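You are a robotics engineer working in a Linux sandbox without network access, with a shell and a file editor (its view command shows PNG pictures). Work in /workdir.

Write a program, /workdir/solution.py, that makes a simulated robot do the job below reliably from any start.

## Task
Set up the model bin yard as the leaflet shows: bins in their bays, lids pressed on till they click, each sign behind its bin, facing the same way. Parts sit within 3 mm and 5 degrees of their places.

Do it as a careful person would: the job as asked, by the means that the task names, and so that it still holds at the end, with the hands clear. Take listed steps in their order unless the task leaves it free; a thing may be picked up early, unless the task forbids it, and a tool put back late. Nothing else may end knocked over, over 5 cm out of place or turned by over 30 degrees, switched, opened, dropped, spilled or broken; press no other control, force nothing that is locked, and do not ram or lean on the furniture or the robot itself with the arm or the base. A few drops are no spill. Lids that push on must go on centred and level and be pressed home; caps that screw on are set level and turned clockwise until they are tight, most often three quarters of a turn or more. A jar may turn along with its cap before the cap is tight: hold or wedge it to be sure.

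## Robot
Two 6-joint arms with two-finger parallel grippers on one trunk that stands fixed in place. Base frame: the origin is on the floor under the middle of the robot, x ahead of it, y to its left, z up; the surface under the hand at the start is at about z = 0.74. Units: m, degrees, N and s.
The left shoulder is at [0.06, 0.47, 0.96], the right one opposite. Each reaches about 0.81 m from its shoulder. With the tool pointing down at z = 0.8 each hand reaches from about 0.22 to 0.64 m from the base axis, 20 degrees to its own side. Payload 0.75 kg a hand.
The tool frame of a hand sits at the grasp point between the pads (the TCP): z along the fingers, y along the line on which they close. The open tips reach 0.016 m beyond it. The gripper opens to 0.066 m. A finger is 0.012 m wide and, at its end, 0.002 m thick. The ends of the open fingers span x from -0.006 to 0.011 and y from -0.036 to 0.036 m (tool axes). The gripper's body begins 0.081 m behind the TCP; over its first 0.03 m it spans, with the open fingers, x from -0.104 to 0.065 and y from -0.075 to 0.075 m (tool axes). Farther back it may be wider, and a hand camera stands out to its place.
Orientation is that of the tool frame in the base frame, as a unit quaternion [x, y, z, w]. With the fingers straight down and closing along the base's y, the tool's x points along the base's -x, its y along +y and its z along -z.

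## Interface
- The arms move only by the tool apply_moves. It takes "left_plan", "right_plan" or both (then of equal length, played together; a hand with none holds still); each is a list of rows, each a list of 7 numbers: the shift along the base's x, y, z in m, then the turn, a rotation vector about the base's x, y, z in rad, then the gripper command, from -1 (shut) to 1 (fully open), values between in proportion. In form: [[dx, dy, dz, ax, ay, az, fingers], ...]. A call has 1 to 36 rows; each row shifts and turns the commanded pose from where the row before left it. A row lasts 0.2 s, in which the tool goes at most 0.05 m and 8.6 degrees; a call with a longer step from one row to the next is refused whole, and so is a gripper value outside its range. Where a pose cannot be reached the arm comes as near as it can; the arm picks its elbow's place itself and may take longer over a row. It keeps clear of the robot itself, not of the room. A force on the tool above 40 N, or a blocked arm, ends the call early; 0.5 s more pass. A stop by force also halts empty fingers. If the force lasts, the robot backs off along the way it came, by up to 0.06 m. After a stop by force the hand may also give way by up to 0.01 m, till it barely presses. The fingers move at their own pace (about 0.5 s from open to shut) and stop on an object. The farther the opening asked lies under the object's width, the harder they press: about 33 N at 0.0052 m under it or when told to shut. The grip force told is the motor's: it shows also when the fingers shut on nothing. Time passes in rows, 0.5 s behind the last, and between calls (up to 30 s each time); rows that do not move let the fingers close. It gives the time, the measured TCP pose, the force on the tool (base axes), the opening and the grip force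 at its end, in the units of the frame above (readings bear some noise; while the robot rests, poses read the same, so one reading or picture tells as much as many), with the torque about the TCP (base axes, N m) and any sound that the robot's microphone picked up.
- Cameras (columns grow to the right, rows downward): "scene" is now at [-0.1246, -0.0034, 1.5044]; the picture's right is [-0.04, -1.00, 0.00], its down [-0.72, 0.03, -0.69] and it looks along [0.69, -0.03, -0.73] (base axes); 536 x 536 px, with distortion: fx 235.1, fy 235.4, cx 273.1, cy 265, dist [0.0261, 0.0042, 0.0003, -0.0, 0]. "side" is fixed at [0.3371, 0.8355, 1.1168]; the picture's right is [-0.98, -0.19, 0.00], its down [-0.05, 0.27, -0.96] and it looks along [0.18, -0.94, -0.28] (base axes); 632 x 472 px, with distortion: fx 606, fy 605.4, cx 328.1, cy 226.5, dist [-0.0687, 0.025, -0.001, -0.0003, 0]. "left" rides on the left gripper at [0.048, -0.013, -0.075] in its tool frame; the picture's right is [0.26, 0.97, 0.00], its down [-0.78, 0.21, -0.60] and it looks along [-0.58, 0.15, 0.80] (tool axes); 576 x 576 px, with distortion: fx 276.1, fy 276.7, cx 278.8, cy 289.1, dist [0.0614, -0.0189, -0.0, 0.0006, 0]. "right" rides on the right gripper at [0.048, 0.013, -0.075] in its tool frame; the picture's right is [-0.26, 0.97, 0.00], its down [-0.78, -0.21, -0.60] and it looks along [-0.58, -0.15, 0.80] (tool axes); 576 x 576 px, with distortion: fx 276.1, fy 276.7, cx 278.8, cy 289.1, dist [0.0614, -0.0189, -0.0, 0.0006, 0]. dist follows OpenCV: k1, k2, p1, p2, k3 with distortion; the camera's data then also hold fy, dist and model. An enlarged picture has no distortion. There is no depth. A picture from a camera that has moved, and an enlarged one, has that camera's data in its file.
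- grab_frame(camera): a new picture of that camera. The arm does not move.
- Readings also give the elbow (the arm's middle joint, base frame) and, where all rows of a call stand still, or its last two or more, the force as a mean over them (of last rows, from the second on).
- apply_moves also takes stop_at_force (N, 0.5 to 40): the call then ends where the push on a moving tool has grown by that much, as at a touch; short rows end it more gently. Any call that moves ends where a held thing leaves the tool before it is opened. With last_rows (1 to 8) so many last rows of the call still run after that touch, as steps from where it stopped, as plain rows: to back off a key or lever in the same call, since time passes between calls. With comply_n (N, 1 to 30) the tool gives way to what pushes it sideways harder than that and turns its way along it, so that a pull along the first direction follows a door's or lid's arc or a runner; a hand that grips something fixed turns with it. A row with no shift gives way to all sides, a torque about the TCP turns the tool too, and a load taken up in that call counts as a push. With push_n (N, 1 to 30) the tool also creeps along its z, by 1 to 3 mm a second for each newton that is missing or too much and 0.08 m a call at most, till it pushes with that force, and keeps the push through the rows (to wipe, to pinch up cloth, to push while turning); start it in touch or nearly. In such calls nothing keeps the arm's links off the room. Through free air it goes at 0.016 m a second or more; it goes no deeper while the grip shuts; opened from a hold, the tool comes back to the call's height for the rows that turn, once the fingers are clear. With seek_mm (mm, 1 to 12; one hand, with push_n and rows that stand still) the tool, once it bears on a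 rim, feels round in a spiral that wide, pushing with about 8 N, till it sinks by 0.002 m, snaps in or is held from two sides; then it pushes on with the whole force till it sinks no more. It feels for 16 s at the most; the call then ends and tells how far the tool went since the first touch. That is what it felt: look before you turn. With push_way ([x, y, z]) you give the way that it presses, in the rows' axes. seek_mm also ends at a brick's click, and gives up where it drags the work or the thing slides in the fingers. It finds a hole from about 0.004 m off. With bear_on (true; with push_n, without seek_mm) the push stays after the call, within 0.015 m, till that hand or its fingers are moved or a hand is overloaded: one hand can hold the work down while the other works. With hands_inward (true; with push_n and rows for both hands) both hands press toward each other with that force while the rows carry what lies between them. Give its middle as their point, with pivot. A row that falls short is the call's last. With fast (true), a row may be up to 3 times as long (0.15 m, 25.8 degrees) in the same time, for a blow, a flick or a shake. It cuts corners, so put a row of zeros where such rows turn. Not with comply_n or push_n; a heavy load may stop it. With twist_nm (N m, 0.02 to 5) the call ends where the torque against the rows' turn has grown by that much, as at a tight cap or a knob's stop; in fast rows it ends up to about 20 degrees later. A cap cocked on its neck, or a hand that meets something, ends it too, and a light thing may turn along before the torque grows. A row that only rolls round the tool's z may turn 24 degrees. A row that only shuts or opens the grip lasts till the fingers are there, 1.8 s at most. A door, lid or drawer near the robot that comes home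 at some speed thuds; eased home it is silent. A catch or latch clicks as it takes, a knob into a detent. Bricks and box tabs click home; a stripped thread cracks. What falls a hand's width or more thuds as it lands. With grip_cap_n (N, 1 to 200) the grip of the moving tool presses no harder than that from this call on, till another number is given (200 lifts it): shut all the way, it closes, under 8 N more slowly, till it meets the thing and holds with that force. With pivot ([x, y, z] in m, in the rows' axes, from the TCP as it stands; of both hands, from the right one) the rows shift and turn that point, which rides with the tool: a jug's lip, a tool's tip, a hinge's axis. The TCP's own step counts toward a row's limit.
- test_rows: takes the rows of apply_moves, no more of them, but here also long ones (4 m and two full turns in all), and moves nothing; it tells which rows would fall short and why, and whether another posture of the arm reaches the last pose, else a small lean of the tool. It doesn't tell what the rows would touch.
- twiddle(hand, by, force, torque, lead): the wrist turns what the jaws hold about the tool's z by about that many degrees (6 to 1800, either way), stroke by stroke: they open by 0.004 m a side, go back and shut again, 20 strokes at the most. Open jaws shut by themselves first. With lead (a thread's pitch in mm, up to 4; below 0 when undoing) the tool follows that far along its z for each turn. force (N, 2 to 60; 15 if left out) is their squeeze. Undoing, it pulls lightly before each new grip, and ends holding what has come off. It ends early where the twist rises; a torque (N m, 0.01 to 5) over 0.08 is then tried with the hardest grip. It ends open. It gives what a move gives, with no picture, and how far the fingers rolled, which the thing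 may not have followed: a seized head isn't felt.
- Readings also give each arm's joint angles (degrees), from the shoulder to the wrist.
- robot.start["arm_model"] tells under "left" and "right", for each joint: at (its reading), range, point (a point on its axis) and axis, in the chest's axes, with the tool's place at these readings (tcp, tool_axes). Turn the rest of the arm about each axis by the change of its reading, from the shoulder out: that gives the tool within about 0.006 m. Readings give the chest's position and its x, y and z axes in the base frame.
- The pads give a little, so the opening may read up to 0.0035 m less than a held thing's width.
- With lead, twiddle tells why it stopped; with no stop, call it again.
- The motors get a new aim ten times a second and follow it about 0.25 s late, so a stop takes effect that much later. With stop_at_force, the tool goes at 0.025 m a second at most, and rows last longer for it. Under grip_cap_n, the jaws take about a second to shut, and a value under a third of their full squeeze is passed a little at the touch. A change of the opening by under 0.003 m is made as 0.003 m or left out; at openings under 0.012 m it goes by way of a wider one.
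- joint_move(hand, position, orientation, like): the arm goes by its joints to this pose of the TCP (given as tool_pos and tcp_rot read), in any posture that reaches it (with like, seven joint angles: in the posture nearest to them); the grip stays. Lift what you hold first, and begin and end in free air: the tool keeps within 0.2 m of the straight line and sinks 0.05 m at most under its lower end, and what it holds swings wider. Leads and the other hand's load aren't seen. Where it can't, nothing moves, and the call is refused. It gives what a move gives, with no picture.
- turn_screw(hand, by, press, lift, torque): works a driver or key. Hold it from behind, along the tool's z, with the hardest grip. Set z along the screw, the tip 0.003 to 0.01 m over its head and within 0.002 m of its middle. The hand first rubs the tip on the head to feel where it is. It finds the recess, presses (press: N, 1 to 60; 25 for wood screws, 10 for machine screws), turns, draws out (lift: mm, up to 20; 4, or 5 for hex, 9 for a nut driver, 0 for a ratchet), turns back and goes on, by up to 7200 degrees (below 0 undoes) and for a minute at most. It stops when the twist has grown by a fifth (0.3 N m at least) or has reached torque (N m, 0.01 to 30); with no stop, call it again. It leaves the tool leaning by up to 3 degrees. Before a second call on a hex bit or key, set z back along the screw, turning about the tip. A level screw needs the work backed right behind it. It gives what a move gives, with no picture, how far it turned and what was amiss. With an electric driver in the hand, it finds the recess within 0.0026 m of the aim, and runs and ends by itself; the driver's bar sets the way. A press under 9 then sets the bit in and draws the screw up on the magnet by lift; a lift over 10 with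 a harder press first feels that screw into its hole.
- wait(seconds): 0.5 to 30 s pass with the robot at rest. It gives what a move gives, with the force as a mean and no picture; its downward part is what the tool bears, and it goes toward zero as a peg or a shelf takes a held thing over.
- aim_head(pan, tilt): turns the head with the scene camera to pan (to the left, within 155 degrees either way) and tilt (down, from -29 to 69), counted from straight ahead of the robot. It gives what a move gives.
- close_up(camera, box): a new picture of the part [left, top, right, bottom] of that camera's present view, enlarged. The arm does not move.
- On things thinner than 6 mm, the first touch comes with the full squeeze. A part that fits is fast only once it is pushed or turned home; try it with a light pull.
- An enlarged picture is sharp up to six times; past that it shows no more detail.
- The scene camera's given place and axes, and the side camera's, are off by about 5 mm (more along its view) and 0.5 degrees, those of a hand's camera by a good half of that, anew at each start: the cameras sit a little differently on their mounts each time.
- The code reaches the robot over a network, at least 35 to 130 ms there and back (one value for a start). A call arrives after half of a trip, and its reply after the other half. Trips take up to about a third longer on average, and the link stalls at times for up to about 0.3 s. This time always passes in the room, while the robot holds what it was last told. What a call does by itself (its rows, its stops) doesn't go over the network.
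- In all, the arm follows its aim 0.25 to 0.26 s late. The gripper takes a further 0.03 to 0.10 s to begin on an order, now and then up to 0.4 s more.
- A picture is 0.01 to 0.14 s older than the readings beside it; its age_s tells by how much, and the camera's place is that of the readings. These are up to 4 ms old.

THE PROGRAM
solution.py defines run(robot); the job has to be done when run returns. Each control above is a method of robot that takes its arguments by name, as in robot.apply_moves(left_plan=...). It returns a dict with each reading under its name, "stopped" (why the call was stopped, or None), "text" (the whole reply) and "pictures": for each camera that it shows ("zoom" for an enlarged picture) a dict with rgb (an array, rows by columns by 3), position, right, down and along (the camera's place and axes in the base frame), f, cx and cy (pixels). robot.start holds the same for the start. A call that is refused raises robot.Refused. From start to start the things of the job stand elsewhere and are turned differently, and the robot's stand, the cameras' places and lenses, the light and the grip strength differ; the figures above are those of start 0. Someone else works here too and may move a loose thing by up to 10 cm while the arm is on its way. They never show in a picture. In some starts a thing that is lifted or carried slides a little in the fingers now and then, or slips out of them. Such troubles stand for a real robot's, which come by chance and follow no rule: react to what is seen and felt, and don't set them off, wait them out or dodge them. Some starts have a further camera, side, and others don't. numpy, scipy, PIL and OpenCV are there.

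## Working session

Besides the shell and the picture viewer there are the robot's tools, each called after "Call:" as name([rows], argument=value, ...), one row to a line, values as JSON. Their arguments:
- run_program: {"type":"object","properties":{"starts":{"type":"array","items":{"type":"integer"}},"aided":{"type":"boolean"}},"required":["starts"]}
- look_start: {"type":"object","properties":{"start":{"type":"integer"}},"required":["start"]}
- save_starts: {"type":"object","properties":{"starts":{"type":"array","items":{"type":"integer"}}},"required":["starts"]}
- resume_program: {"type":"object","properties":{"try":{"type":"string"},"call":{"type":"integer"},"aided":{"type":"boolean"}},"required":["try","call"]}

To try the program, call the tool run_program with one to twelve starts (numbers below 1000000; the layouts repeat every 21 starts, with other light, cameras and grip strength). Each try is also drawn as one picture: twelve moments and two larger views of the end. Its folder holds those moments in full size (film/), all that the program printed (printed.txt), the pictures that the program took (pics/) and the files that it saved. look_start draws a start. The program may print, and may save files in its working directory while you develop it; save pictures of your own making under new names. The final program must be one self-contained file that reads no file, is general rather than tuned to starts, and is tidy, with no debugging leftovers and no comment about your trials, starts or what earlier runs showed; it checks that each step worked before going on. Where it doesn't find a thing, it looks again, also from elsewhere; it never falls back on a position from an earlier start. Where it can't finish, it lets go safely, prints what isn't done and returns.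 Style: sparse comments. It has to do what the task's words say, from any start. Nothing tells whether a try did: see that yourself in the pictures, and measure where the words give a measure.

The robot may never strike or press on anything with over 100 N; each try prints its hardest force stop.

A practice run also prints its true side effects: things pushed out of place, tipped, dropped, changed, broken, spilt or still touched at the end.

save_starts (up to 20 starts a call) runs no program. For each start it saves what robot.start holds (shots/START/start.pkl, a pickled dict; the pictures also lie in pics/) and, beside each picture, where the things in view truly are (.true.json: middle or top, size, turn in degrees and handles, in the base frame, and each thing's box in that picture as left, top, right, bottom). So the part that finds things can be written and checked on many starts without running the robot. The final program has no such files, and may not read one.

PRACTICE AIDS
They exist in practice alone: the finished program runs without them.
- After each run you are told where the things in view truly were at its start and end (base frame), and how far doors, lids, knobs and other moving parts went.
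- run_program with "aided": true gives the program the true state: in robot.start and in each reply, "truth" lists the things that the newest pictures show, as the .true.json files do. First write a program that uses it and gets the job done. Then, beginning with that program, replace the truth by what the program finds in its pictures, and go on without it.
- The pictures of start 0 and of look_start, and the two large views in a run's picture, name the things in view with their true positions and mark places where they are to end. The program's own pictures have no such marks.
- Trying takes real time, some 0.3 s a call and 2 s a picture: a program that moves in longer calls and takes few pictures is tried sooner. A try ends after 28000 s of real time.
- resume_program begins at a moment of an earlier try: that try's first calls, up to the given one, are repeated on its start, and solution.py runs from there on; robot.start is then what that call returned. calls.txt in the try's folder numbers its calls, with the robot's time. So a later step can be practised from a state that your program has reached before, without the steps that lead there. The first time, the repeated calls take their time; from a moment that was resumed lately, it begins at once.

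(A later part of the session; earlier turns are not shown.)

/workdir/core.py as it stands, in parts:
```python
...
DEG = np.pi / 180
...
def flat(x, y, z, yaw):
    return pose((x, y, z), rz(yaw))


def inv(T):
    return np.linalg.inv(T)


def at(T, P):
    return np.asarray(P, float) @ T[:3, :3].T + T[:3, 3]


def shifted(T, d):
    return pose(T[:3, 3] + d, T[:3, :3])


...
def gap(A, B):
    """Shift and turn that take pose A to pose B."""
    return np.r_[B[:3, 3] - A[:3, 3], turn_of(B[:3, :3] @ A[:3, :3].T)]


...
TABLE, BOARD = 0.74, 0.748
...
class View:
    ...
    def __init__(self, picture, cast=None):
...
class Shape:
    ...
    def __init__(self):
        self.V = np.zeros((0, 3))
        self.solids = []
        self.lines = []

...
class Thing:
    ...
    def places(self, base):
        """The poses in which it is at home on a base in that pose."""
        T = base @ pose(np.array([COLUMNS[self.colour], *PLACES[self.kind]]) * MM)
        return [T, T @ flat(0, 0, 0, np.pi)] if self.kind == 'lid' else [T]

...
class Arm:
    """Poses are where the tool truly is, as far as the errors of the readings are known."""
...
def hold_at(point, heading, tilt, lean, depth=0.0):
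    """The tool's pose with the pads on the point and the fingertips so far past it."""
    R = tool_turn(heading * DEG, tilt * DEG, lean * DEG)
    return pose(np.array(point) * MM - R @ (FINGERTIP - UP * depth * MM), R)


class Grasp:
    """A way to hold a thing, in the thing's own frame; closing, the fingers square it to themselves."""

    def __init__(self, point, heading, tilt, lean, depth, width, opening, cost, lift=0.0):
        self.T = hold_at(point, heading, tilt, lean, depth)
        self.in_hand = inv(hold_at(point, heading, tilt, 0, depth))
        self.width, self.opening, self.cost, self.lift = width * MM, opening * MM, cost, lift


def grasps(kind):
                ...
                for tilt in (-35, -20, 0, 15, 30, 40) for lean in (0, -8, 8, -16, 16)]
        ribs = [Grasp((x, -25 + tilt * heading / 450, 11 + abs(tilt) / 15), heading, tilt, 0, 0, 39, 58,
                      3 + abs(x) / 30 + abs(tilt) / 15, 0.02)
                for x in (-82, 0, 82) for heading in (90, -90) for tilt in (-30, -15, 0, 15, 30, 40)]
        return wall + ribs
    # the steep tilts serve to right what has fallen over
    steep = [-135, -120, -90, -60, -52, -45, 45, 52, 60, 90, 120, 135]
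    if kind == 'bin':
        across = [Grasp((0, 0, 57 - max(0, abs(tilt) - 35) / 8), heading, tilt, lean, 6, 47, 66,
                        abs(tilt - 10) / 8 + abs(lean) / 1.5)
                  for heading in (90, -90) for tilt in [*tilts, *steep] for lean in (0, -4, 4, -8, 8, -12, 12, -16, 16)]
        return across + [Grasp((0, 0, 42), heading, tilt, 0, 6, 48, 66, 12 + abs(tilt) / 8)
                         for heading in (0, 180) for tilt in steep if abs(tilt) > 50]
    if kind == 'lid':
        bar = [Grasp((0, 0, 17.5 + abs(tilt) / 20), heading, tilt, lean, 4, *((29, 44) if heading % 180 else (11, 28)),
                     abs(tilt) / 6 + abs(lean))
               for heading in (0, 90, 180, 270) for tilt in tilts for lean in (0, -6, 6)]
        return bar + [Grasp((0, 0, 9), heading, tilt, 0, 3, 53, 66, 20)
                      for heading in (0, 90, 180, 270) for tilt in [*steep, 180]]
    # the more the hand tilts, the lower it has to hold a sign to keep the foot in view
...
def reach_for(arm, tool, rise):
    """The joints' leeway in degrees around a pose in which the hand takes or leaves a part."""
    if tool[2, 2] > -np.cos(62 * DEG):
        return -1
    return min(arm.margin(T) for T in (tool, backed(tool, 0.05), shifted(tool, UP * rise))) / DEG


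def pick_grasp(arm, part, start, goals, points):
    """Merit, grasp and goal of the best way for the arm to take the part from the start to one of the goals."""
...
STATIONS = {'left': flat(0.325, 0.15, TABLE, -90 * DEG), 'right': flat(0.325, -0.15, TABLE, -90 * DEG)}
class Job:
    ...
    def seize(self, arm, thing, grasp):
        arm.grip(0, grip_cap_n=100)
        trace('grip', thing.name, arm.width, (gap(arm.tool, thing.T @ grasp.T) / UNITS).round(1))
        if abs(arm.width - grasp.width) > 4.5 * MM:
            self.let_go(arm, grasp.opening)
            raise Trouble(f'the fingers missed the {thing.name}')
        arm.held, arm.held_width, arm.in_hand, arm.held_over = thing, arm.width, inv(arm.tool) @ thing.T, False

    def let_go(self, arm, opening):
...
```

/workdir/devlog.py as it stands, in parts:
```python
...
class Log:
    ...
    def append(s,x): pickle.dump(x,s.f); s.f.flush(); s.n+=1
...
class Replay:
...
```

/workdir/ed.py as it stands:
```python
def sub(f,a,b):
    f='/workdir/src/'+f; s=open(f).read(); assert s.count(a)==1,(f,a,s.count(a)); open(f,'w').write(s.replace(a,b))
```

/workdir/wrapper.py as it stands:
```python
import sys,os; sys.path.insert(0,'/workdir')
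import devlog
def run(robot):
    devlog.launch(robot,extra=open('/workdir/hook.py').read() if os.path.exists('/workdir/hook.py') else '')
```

View /workdir/runs/027_start218/film.png

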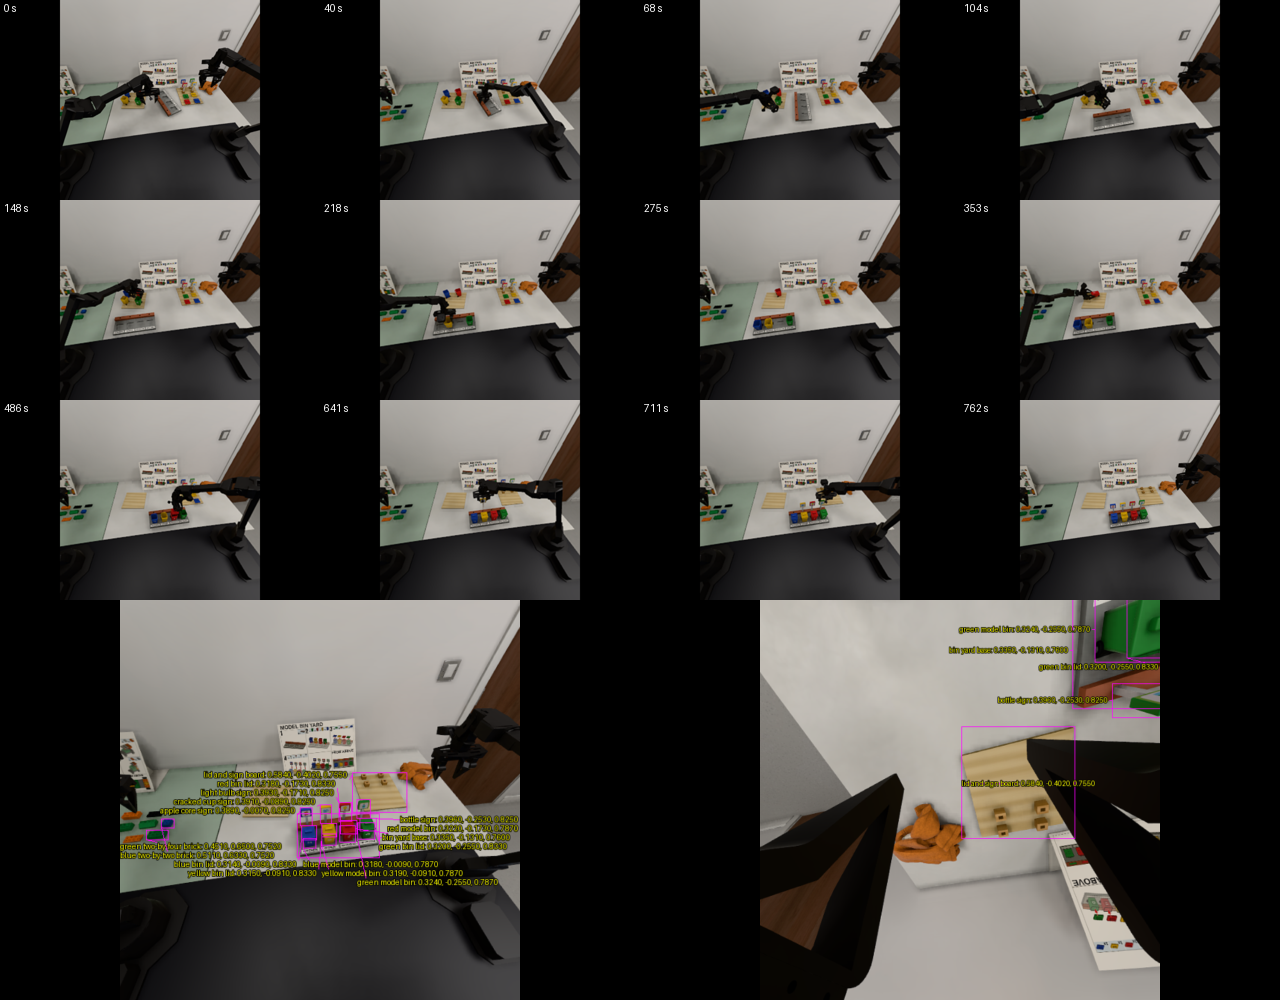

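```bash
cd /workdir && cp solution.py /tmp/solution_027.py && cp -r src /tmp/src_027 && cat > t/twist.py <<'EOF'
import sys; sys.path.insert(0,'/workdir')
import numpy as np, pickle, glob, devlog
from core import *
rp=devlog.Replay('023_start113')
arm=Arm(rp,'left')
for (x,y,yaw) in [(0.656,0.135,16),(0.64,0.184,-1),(0.644,0.218,7),(0.659,0.19,117),(0.634,0.215,0)]:
    T=flat(x,y,BOARD,yaw*DEG); T=shifted(T,-T[:3,1]*0.004)
    print(x,y,yaw)
    for heading in (90,-90):
      for twist in (0,8,-8,15,-15,20,-20):
        rows=[]
        for lean in (0,4,-4,8,-8,12,-12,16,-16):
            ok=[t for t in range(-40,53,5) if reach_for(arm,T@hold_at((0,0,57),heading+twist,t,lean,6),0.03)>1.5]
            if ok: rows.append(f'l{lean}:{ok[0]}..{ok[-1]}')
        if rows: print('  h',heading,'tw',twist,' '.join(rows))
EOF
./py t/twist.py
```

```text
0.656 0.135 16
  h 90 tw 0 l-4:-40..-40 l-8:-40..-35 l-12:-40..-30 l-16:-40..-25
  h 90 tw 8 l0:-40..-40 l-4:-40..-35 l-8:-40..-30 l-12:-40..-30 l-16:-40..-25
  h 90 tw -8 l-12:-40..-35 l-16:-40..-30
  h 90 tw 15 l0:-40..-35 l4:-40..-40 l-4:-40..-30 l8:-40..-40 l-8:-40..-30 l-12:-40..-25 l-16:-40..-25
  h 90 tw 20 l0:-40..-35 l4:-40..-35 l-4:-40..-30 l8:-40..-35 l-8:-40..-30 l12:-40..-40 l-12:-40..-25 l-16:-40..-25
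  h -90 tw 0 l4:45..50 l8:40..50 l12:35..50 l16:30..50
  h -90 tw 8 l0:40..50 l4:35..50 l-4:45..50 l8:35..50 l-8:50..50 l12:30..50 l16:25..50
  h -90 tw -8 l12:40..50 l16:30..50
  h -90 tw 15 l0:35..50 l4:35..50 l-4:40..50 l8:30..50 l-8:40..50 l12:30..50 l-12:45..50 l16:25..50 l-16:50..50
  h -90 tw 20 l0:35..50 l4:35..50 l-4:35..50 l8:30..50 l-8:40..50 l12:30..50 l-12:40..50 l16:25..40 l-16:45..50
0.64 0.184 -1
  h 90 tw 0 l-8:-40..-30 l-12:-40..-20 l-16:-40..-10
  h 90 tw 8 l0:-40..-40 l-4:-40..-30 l-8:-40..-20 l-12:-40..-15 l-16:-40..-10
  h 90 tw -8 l-12:-35..-30 l-16:-40..-10
  h 90 tw 15 l0:-40..-30 l4:-40..-35 l-4:-40..-25 l-8:-40..-20 l-12:-40..-15 l-16:-40..-10
  h 90 tw -15 l-16:-30..-15
  h 90 tw 20 l0:-40..-25 l4:-40..-30 l-4:-40..-25 l8:-40..-35 l-8:-40..-20 l12:-40..-40 l-12:-40..-15 l-16:-40..-10
  h -90 tw 0 l8:30..50 l12:20..50 l16:10..50
  h -90 tw 8 l0:40..50 l4:30..50 l8:25..50 l12:15..50 l16:10..50
  h -90 tw -8 l12:30..40 l16:10..45
  h -90 tw 15 l0:35..50 l4:25..50 l-4:40..50 l8:20..50 l-8:45..50 l12:15..50 l16:10..50
  h -90 tw -15 l16:15..30
  h -90 tw 20 l0:30..50 l4:25..50 l-4:35..50 l8:20..50 l-8:40..50 l12:15..50 l-12:45..50 l16:10..50 l-16:50..50
0.644 0.218 7
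  h 90 tw 0 l0:-40..-35 l-4:-40..-25 l-8:-40..-20 l-12:-40..-10 l-16:-40..-5
  h 90 tw 8 l0:-40..-25 l4:-40..-30 l-4:-40..-20 l8:-40..-40 l-8:-40..-15 l-12:-40..-10 l-16:-40..-5
  h 90 tw -8 l-4:-40..-40 l-8:-40..-25 l-12:-40..-10 l-16:-40..0
  h 90 tw 15 l0:-40..-25 l4:-40..-25 l-4:-40..-20 l8:-40..-30 l-8:-40..-15 l12:-40..-35 l-12:-40..-10 l16:-40..-40 l-16:-40..-5
  h 90 tw -15 l-12:-40..-15 l-16:-40..0
  h 90 tw 20 l0:-40..-20 l4:-40..-25 l-4:-40..-15 l8:-40..-30 l-8:-40..-15 l12:-40..-30 l-12:-40..-10 l16:-40..-35 l-16:-40..-10
  h 90 tw -20 l-16:-40..5
  h -90 tw 0 l0:35..50 l4:30..50 l8:20..50 l12:10..50 l16:5..50
  h -90 tw 8 l0:30..50 l4:25..50 l-4:35..50 l8:15..50 l-8:40..50 l12:10..50 l-12:50..50 l16:5..50
  h -90 tw -8 l4:40..40 l8:25..50 l12:15..50 l16:5..50
  h -90 tw 15 l0:25..50 l4:20..50 l-4:30..50 l8:15..50 l-8:35..50 l12:10..50 l-12:40..50 l16:10..50 l-16:45..50
  h -90 tw -15 l12:15..45 l16:0..50
  h -90 tw 20 l0:25..50 l4:20..50 l-4:25..50 l8:15..50 l-8:30..50 l12:15..50 l-12:35..50 l16:10..50 l-16:35..50
  h -90 tw -20 l16:0..40
0.659 0.19 117
  h 90 tw 0 l4:-40..-35 l8:-40..-30 l12:-40..-20 l16:-40..-15
  h 90 tw 8 l8:-40..-40 l12:-40..-25 l16:-40..-20
  h 90 tw -8 l0:-40..-35 l4:-40..-30 l-4:-40..-40 l8:-40..-25 l12:-40..-20 l16:-40..-15
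  h 90 tw 15 l16:-40..-20
  h 90 tw -15 l0:-40..-30 l4:-40..-25 l-4:-40..-35 l8:-40..-25 l-8:-40..-35 l12:-40..-20 l-12:-40..-40 l16:-40..-15
  h 90 tw -20 l0:-40..-30 l4:-40..-25 l-4:-40..-30 l8:-40..-20 l-8:-40..-35 l12:-40..-20 l-12:-40..-35 l16:-40..-15 l-16:-40..-40
  h -90 tw 0 l0:45..50 l-4:35..50 l-8:30..50 l-12:25..50 l-16:20..50
  h -90 tw 8 l-8:40..50 l-12:30..50 l-16:20..50
  h -90 tw -8 l0:35..50 l4:40..50 l-4:30..50 l8:45..50 l-8:25..50 l-12:20..50 l-16:20..50
  h -90 tw 15 l-16:25..45
  h -90 tw -15 l0:30..50 l4:35..50 l-4:30..50 l8:40..50 l-8:25..50 l12:40..50 l-12:20..50 l16:45..50 l-16:20..50
  h -90 tw -20 l0:30..50 l4:35..50 l-4:25..50 l8:35..50 l-8:25..50 l12:40..50 l-12:20..50 l16:40..50 l-16:20..50
0.634 0.215 0
  h 90 tw 0 l0:-40..-40 l-4:-40..-25 l-8:-40..-15 l-12:-40..-5 l-16:-40..5
  h 90 tw 8 l0:-40..-25 l4:-40..-35 l-4:-40..-20 l-8:-40..-10 l-12:-40..-5 l-16:-40..0
  h 90 tw -8 l-8:-40..-20 l-12:-40..-5 l-16:-40..5
  h 90 tw 15 l0:-40..-20 l4:-40..-30 l-4:-40..-15 l8:-40..-35 l-8:-40..-10 l12:-40..-40 l-12:-40..-5 l-16:-40..0
  h 90 tw -15 l-12:-35..-5 l-16:-40..15
  h 90 tw 20 l0:-40..-20 l4:-40..-25 l-4:-40..-15 l8:-40..-30 l-8:-40..-10 l12:-40..-35 l-12:-40..-5 l16:-40..-40 l-16:-40..-5
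  h 90 tw -20 l-12:-10..-10 l-16:-35..20
  h -90 tw 0 l0:40..45 l4:30..50 l8:15..50 l12:5..50 l16:0..50
  h -90 tw 8 l0:30..50 l4:20..50 l-4:35..50 l8:15..50 l-8:45..50 l12:10..50 l16:0..50
  h -90 tw -8 l8:25..45 l12:5..50 l16:-5..50
  h -90 tw 15 l0:25..50 l4:20..50 l-4:30..50 l8:15..50 l-8:35..50 l12:10..50 l-12:40..50 l16:5..50 l-16:50..50
  h -90 tw -15 l12:5..35 l16:-10..45
  h -90 tw 20 l0:20..50 l4:15..50 l-4:25..50 l8:15..50 l-8:30..50 l12:10..50 l-12:35..50 l16:5..50 l-16:40..50
  h -90 tw -20 l12:10..10 l16:-15..35
```

```bash
cd /workdir && ./py t/rep.py 023_start113 used 178 180 197 199 >/dev/null 2>&1; ls -la /tmp/m.png
```

```text
-rw-r--r-- 1 agent agent 2517215 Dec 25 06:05 /tmp/m.png
```

View /tmp/m.png

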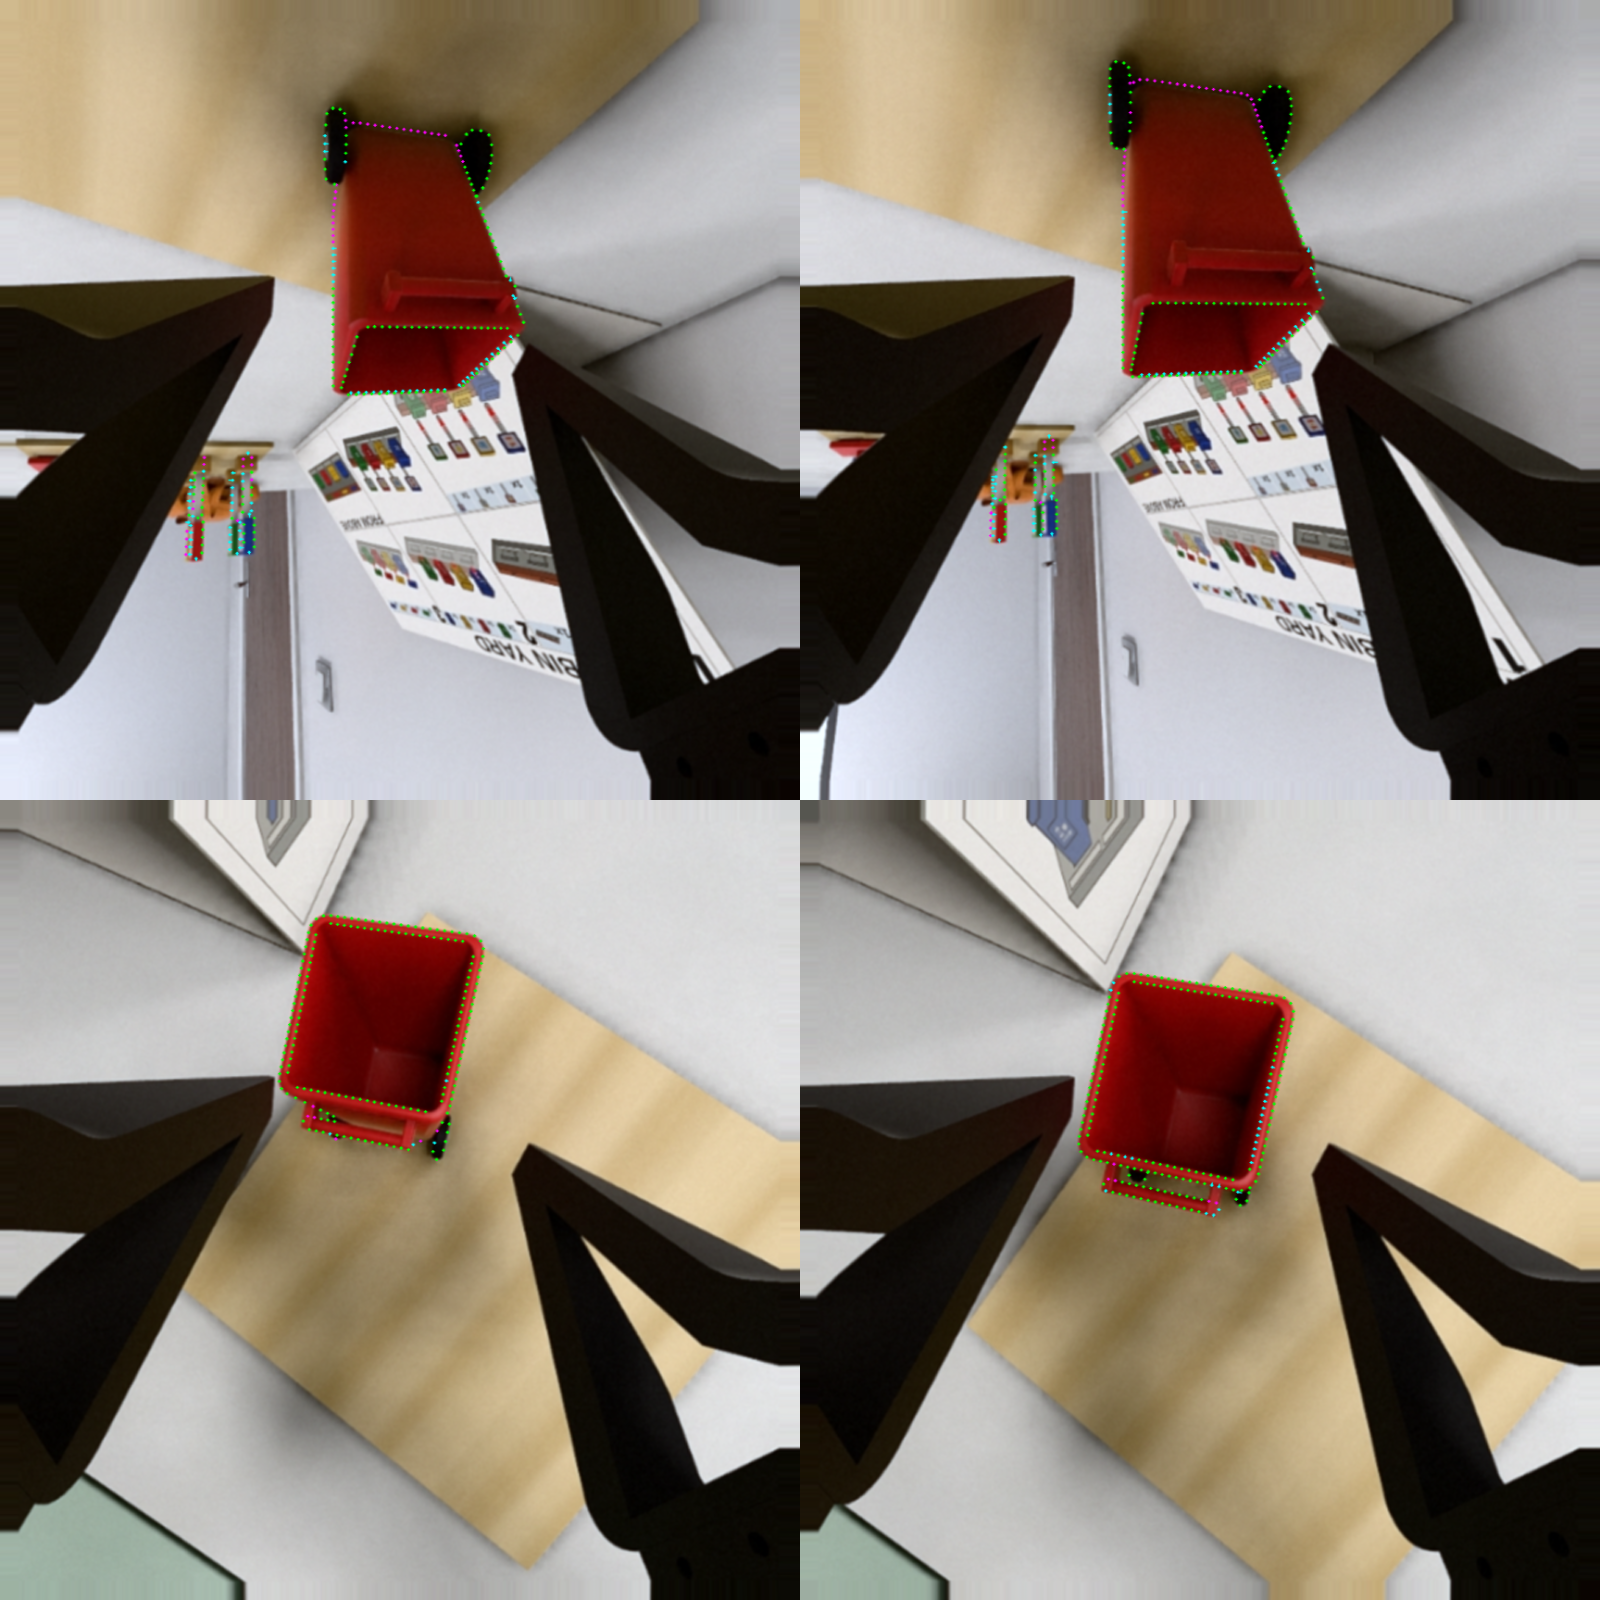

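```bash
cd /workdir && ./py - <<'EOF'
from ed import sub
sub('h_plan.py', """    def __init__(self, point, heading, tilt, lean, depth, width, opening, cost, lift=0.0):
        self.T = hold_at(point, heading, tilt, lean, depth)
""", """    def __init__(self, point, heading, tilt, lean, depth, width, opening, cost, lift=0.0, twist=0):
        self.T = hold_at(point, heading + twist, tilt, lean, depth)
""")
sub('h_plan.py', """        across = [Grasp((0, 0, 57 - max(0, abs(tilt) - 35) / 8), heading, tilt, lean, 6, 47, 66,
                        abs(tilt - 10) / 8 + abs(lean) / 1.5)
                  for heading in (90, -90) for tilt in [*tilts, *steep] for lean in (0, -4, 4, -8, 8, -12, 12, -16, 16)]
""", """        # a hand set askew reaches farther
        askew = [(tilt, lean, 0) for tilt in [*tilts, *steep] for lean in range(-16, 17, 4)]
        askew += [(tilt, lean, twist) for tilt in (25, 30, 35, 40) for lean in range(-8, 9, 4) for twist in (-14, -8, 8, 14)]
        across = [Grasp((0, 0, 57 - max(0, abs(tilt) - 35) / 8), heading, tilt, lean, 6, 47 + np.hypot(lean, twist) / 6, 66,
                        abs(tilt - 10) / 8 + abs(lean) / 1.5 + abs(twist) / 2.5, twist=twist)
                  for heading in (90, -90) for tilt, lean, twist in askew]
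""")
sub('i_job.py', """        arm.held, arm.held_width, arm.in_hand, arm.held_over = thing, arm.width, inv(arm.tool) @ thing.T, False
""", """        arm.held, arm.held_width = thing, min(arm.width, grasp.width)
        arm.in_hand, arm.held_over = inv(arm.tool) @ thing.T, False
""")
EOF
./py build.py; cat > t/twist.py <<'EOF'
import sys; sys.path.insert(0,'/workdir')
import numpy as np, pickle, glob, devlog,time
from core import *
rp=devlog.Replay('023_start113')
arm=Arm(rp,'left')
base=STATIONS['left']; B=Thing('base','brown'); pts=at(base,B.skin)
for (c,x,y,yaw) in [('red',0.656,0.135,16),('red',0.64,0.184,-1),('red',0.644,0.218,7),('red',0.659,0.19,117),('red',0.634,0.215,0),('red',0.643,0.265,162),('blue',0.648,0.252,118),('red',0.647,0.23,6),('red',0.635,0.24,92),('red',0.622,0.186,112)]:
  for dx in (-0.005,0,0.005):
    T=flat(x+dx,y,BOARD,yaw*DEG); T=shifted(T,-T[:3,1]*0.004)
    part=Thing('bin',c); part.T=T; t=time.process_time()
    m,g,goal=pick_grasp(arm,part,T,part.places(base),pts)
    if g is None: print(c,x+dx,y,yaw,None); continue
    sq=gap(inv(g.in_hand),g.T)[3:]/DEG; z=inv(g.in_hand)[:3,2]
    print(c,round(x+dx,3),y,yaw,'merit',round(m,1),'tilt',round(np.degrees(np.arccos(-z[2]))),'askew',sq.round(),'here',round(reach_for(arm,T@g.T,0.03),1),'there',round(reach_for(arm,goal@inv(g.in_hand),0.045),1),round(reach_for(arm,goal@g.T,0.045),1),'cam up',round((T@g.T)[2,0],2),round(time.process_time()-t,2))
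EOF
./py t/twist.py
```

```text
red 0.651 0.135 16 merit 13.6 tilt 40 askew [0. 0. 8.] here 4.4 there 16.9 20.4 cam up -0.64 0.14
red 0.656 0.135 16 merit 12.6 tilt 40 askew [ 0.  0. 14.] here 5.8 there 16.9 22.5 cam up -0.64 0.14
red 0.661 0.135 16 merit 11.2 tilt 40 askew [ 0.  0. 14.] here 4.4 there 16.9 22.5 cam up -0.64 0.13
red 0.635 0.184 -1 merit 14.1 tilt 30 askew [-0. -8. -0.] here 5.5 there 23.6 15.5 cam up -0.5 0.15
red 0.64 0.184 -1 merit 13.3 tilt 35 askew [ 0.  0. 14.] here 5.5 there 21.1 25.1 cam up -0.57 0.14
red 0.645 0.184 -1 merit 12.4 tilt 40 askew [ 0.  0. 14.] here 5.3 there 16.9 22.5 cam up -0.64 0.14
red 0.639 0.218 7 merit 18.2 tilt 35 askew [0. 0. 0.] here 5.0 there 21.1 21.1 cam up -0.57 0.16
red 0.644 0.218 7 merit 17.1 tilt 30 askew [-0. -4. -0.] here 6.3 there 23.6 19.7 cam up -0.5 0.16
red 0.649 0.218 7 merit 16.1 tilt 35 askew [ 0. -4.  0.] here 5.6 there 21.1 18.6 cam up -0.57 0.16
red 0.654 0.19 117 merit 14.6 tilt 35 askew [ 0. -0. -8.] here 5.6 there 21.1 17.9 cam up -0.57 0.16
red 0.659 0.19 117 merit 14.4 tilt 40 askew [ 0. -0. -8.] here 6.1 there 16.9 13.5 cam up -0.64 0.17
red 0.664 0.19 117 merit 13.2 tilt 40 askew [ 0. -0. -8.] here 4.8 there 16.9 13.5 cam up -0.64 0.15
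red 0.629 0.215 0 merit 17.3 tilt 30 askew [-0. -4. -0.] here 7.2 there 23.6 19.7 cam up -0.5 0.16
red 0.634 0.215 0 merit 16.6 tilt 35 askew [ 0. -4.  0.] here 5.9 there 21.1 18.6 cam up -0.57 0.16
red 0.639 0.215 0 merit 15.7 tilt 35 askew [ 0. -0.  8.] here 5.6 there 21.1 23.4 cam up -0.57 0.15
red 0.638 0.265 162 merit 14.1 tilt 10 askew [-0. 12.  0.] here 11.1 there 32.4 33.6 cam up -0.17 0.15
red 0.643 0.265 162 merit 14.1 tilt 10 askew [-0. 12.  0.] here 8.7 there 32.4 33.6 cam up -0.17 0.15
red 0.648 0.265 162 merit 13.6 tilt 10 askew [-0. 12.  0.] here 5.4 there 32.4 33.6 cam up -0.17 0.14
blue 0.643 0.252 118 merit 17.6 tilt 20 askew [0. 0. 0.] here 7.6 there 44.1 44.1 cam up 0.34 0.17
blue 0.648 0.252 118 merit 17.4 tilt 25 askew [0. 0. 0.] here 8.5 there 7.9 7.9 cam up -0.42 0.17
blue 0.653 0.252 118 merit 17.3 tilt 25 askew [0. 0. 0.] here 5.9 there 7.9 7.9 cam up -0.42 0.17
red 0.642 0.23 6 merit 17.5 tilt 35 askew [0. 0. 0.] here 4.3 there 21.1 21.1 cam up -0.57 0.16
red 0.647 0.23 6 merit 16.7 tilt 30 askew [-0. -4. -0.] here 5.5 there 23.6 19.7 cam up -0.5 0.17
red 0.652 0.23 6 merit 16.0 tilt 35 askew [ 0. -0.  8.] here 6.1 there 21.1 23.4 cam up -0.57 0.16
red 0.63 0.24 92 merit 20.3 tilt 15 askew [0. 0. 0.] here 10.5 there 29.5 29.5 cam up -0.26 0.19
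red 0.635 0.24 92 merit 20.3 tilt 15 askew [0. 0. 0.] here 7.5 there 29.5 29.5 cam up -0.26 0.19
red 0.64 0.24 92 merit 19.6 tilt 20 askew [0. 0. 0.] here 12.1 there 27.0 27.0 cam up -0.34 0.19
red 0.617 0.186 112 merit 19.4 tilt 25 askew [0. 0. 0.] here 8.8 there 25.1 25.1 cam up -0.42 0.19
red 0.622 0.186 112 merit 19.4 tilt 25 askew [0. 0. 0.] here 6.8 there 25.1 25.1 cam up -0.42 0.19
red 0.627 0.186 112 merit 18.7 tilt 30 askew [0. 0. 0.] here 8.4 there 23.6 23.6 cam up -0.5 0.19
```

```bash
cd /workdir && cp wrapper.py solution.py && ls hook.py 2>&1
```

```text
ls: cannot access 'hook.py': No such file or directory
```

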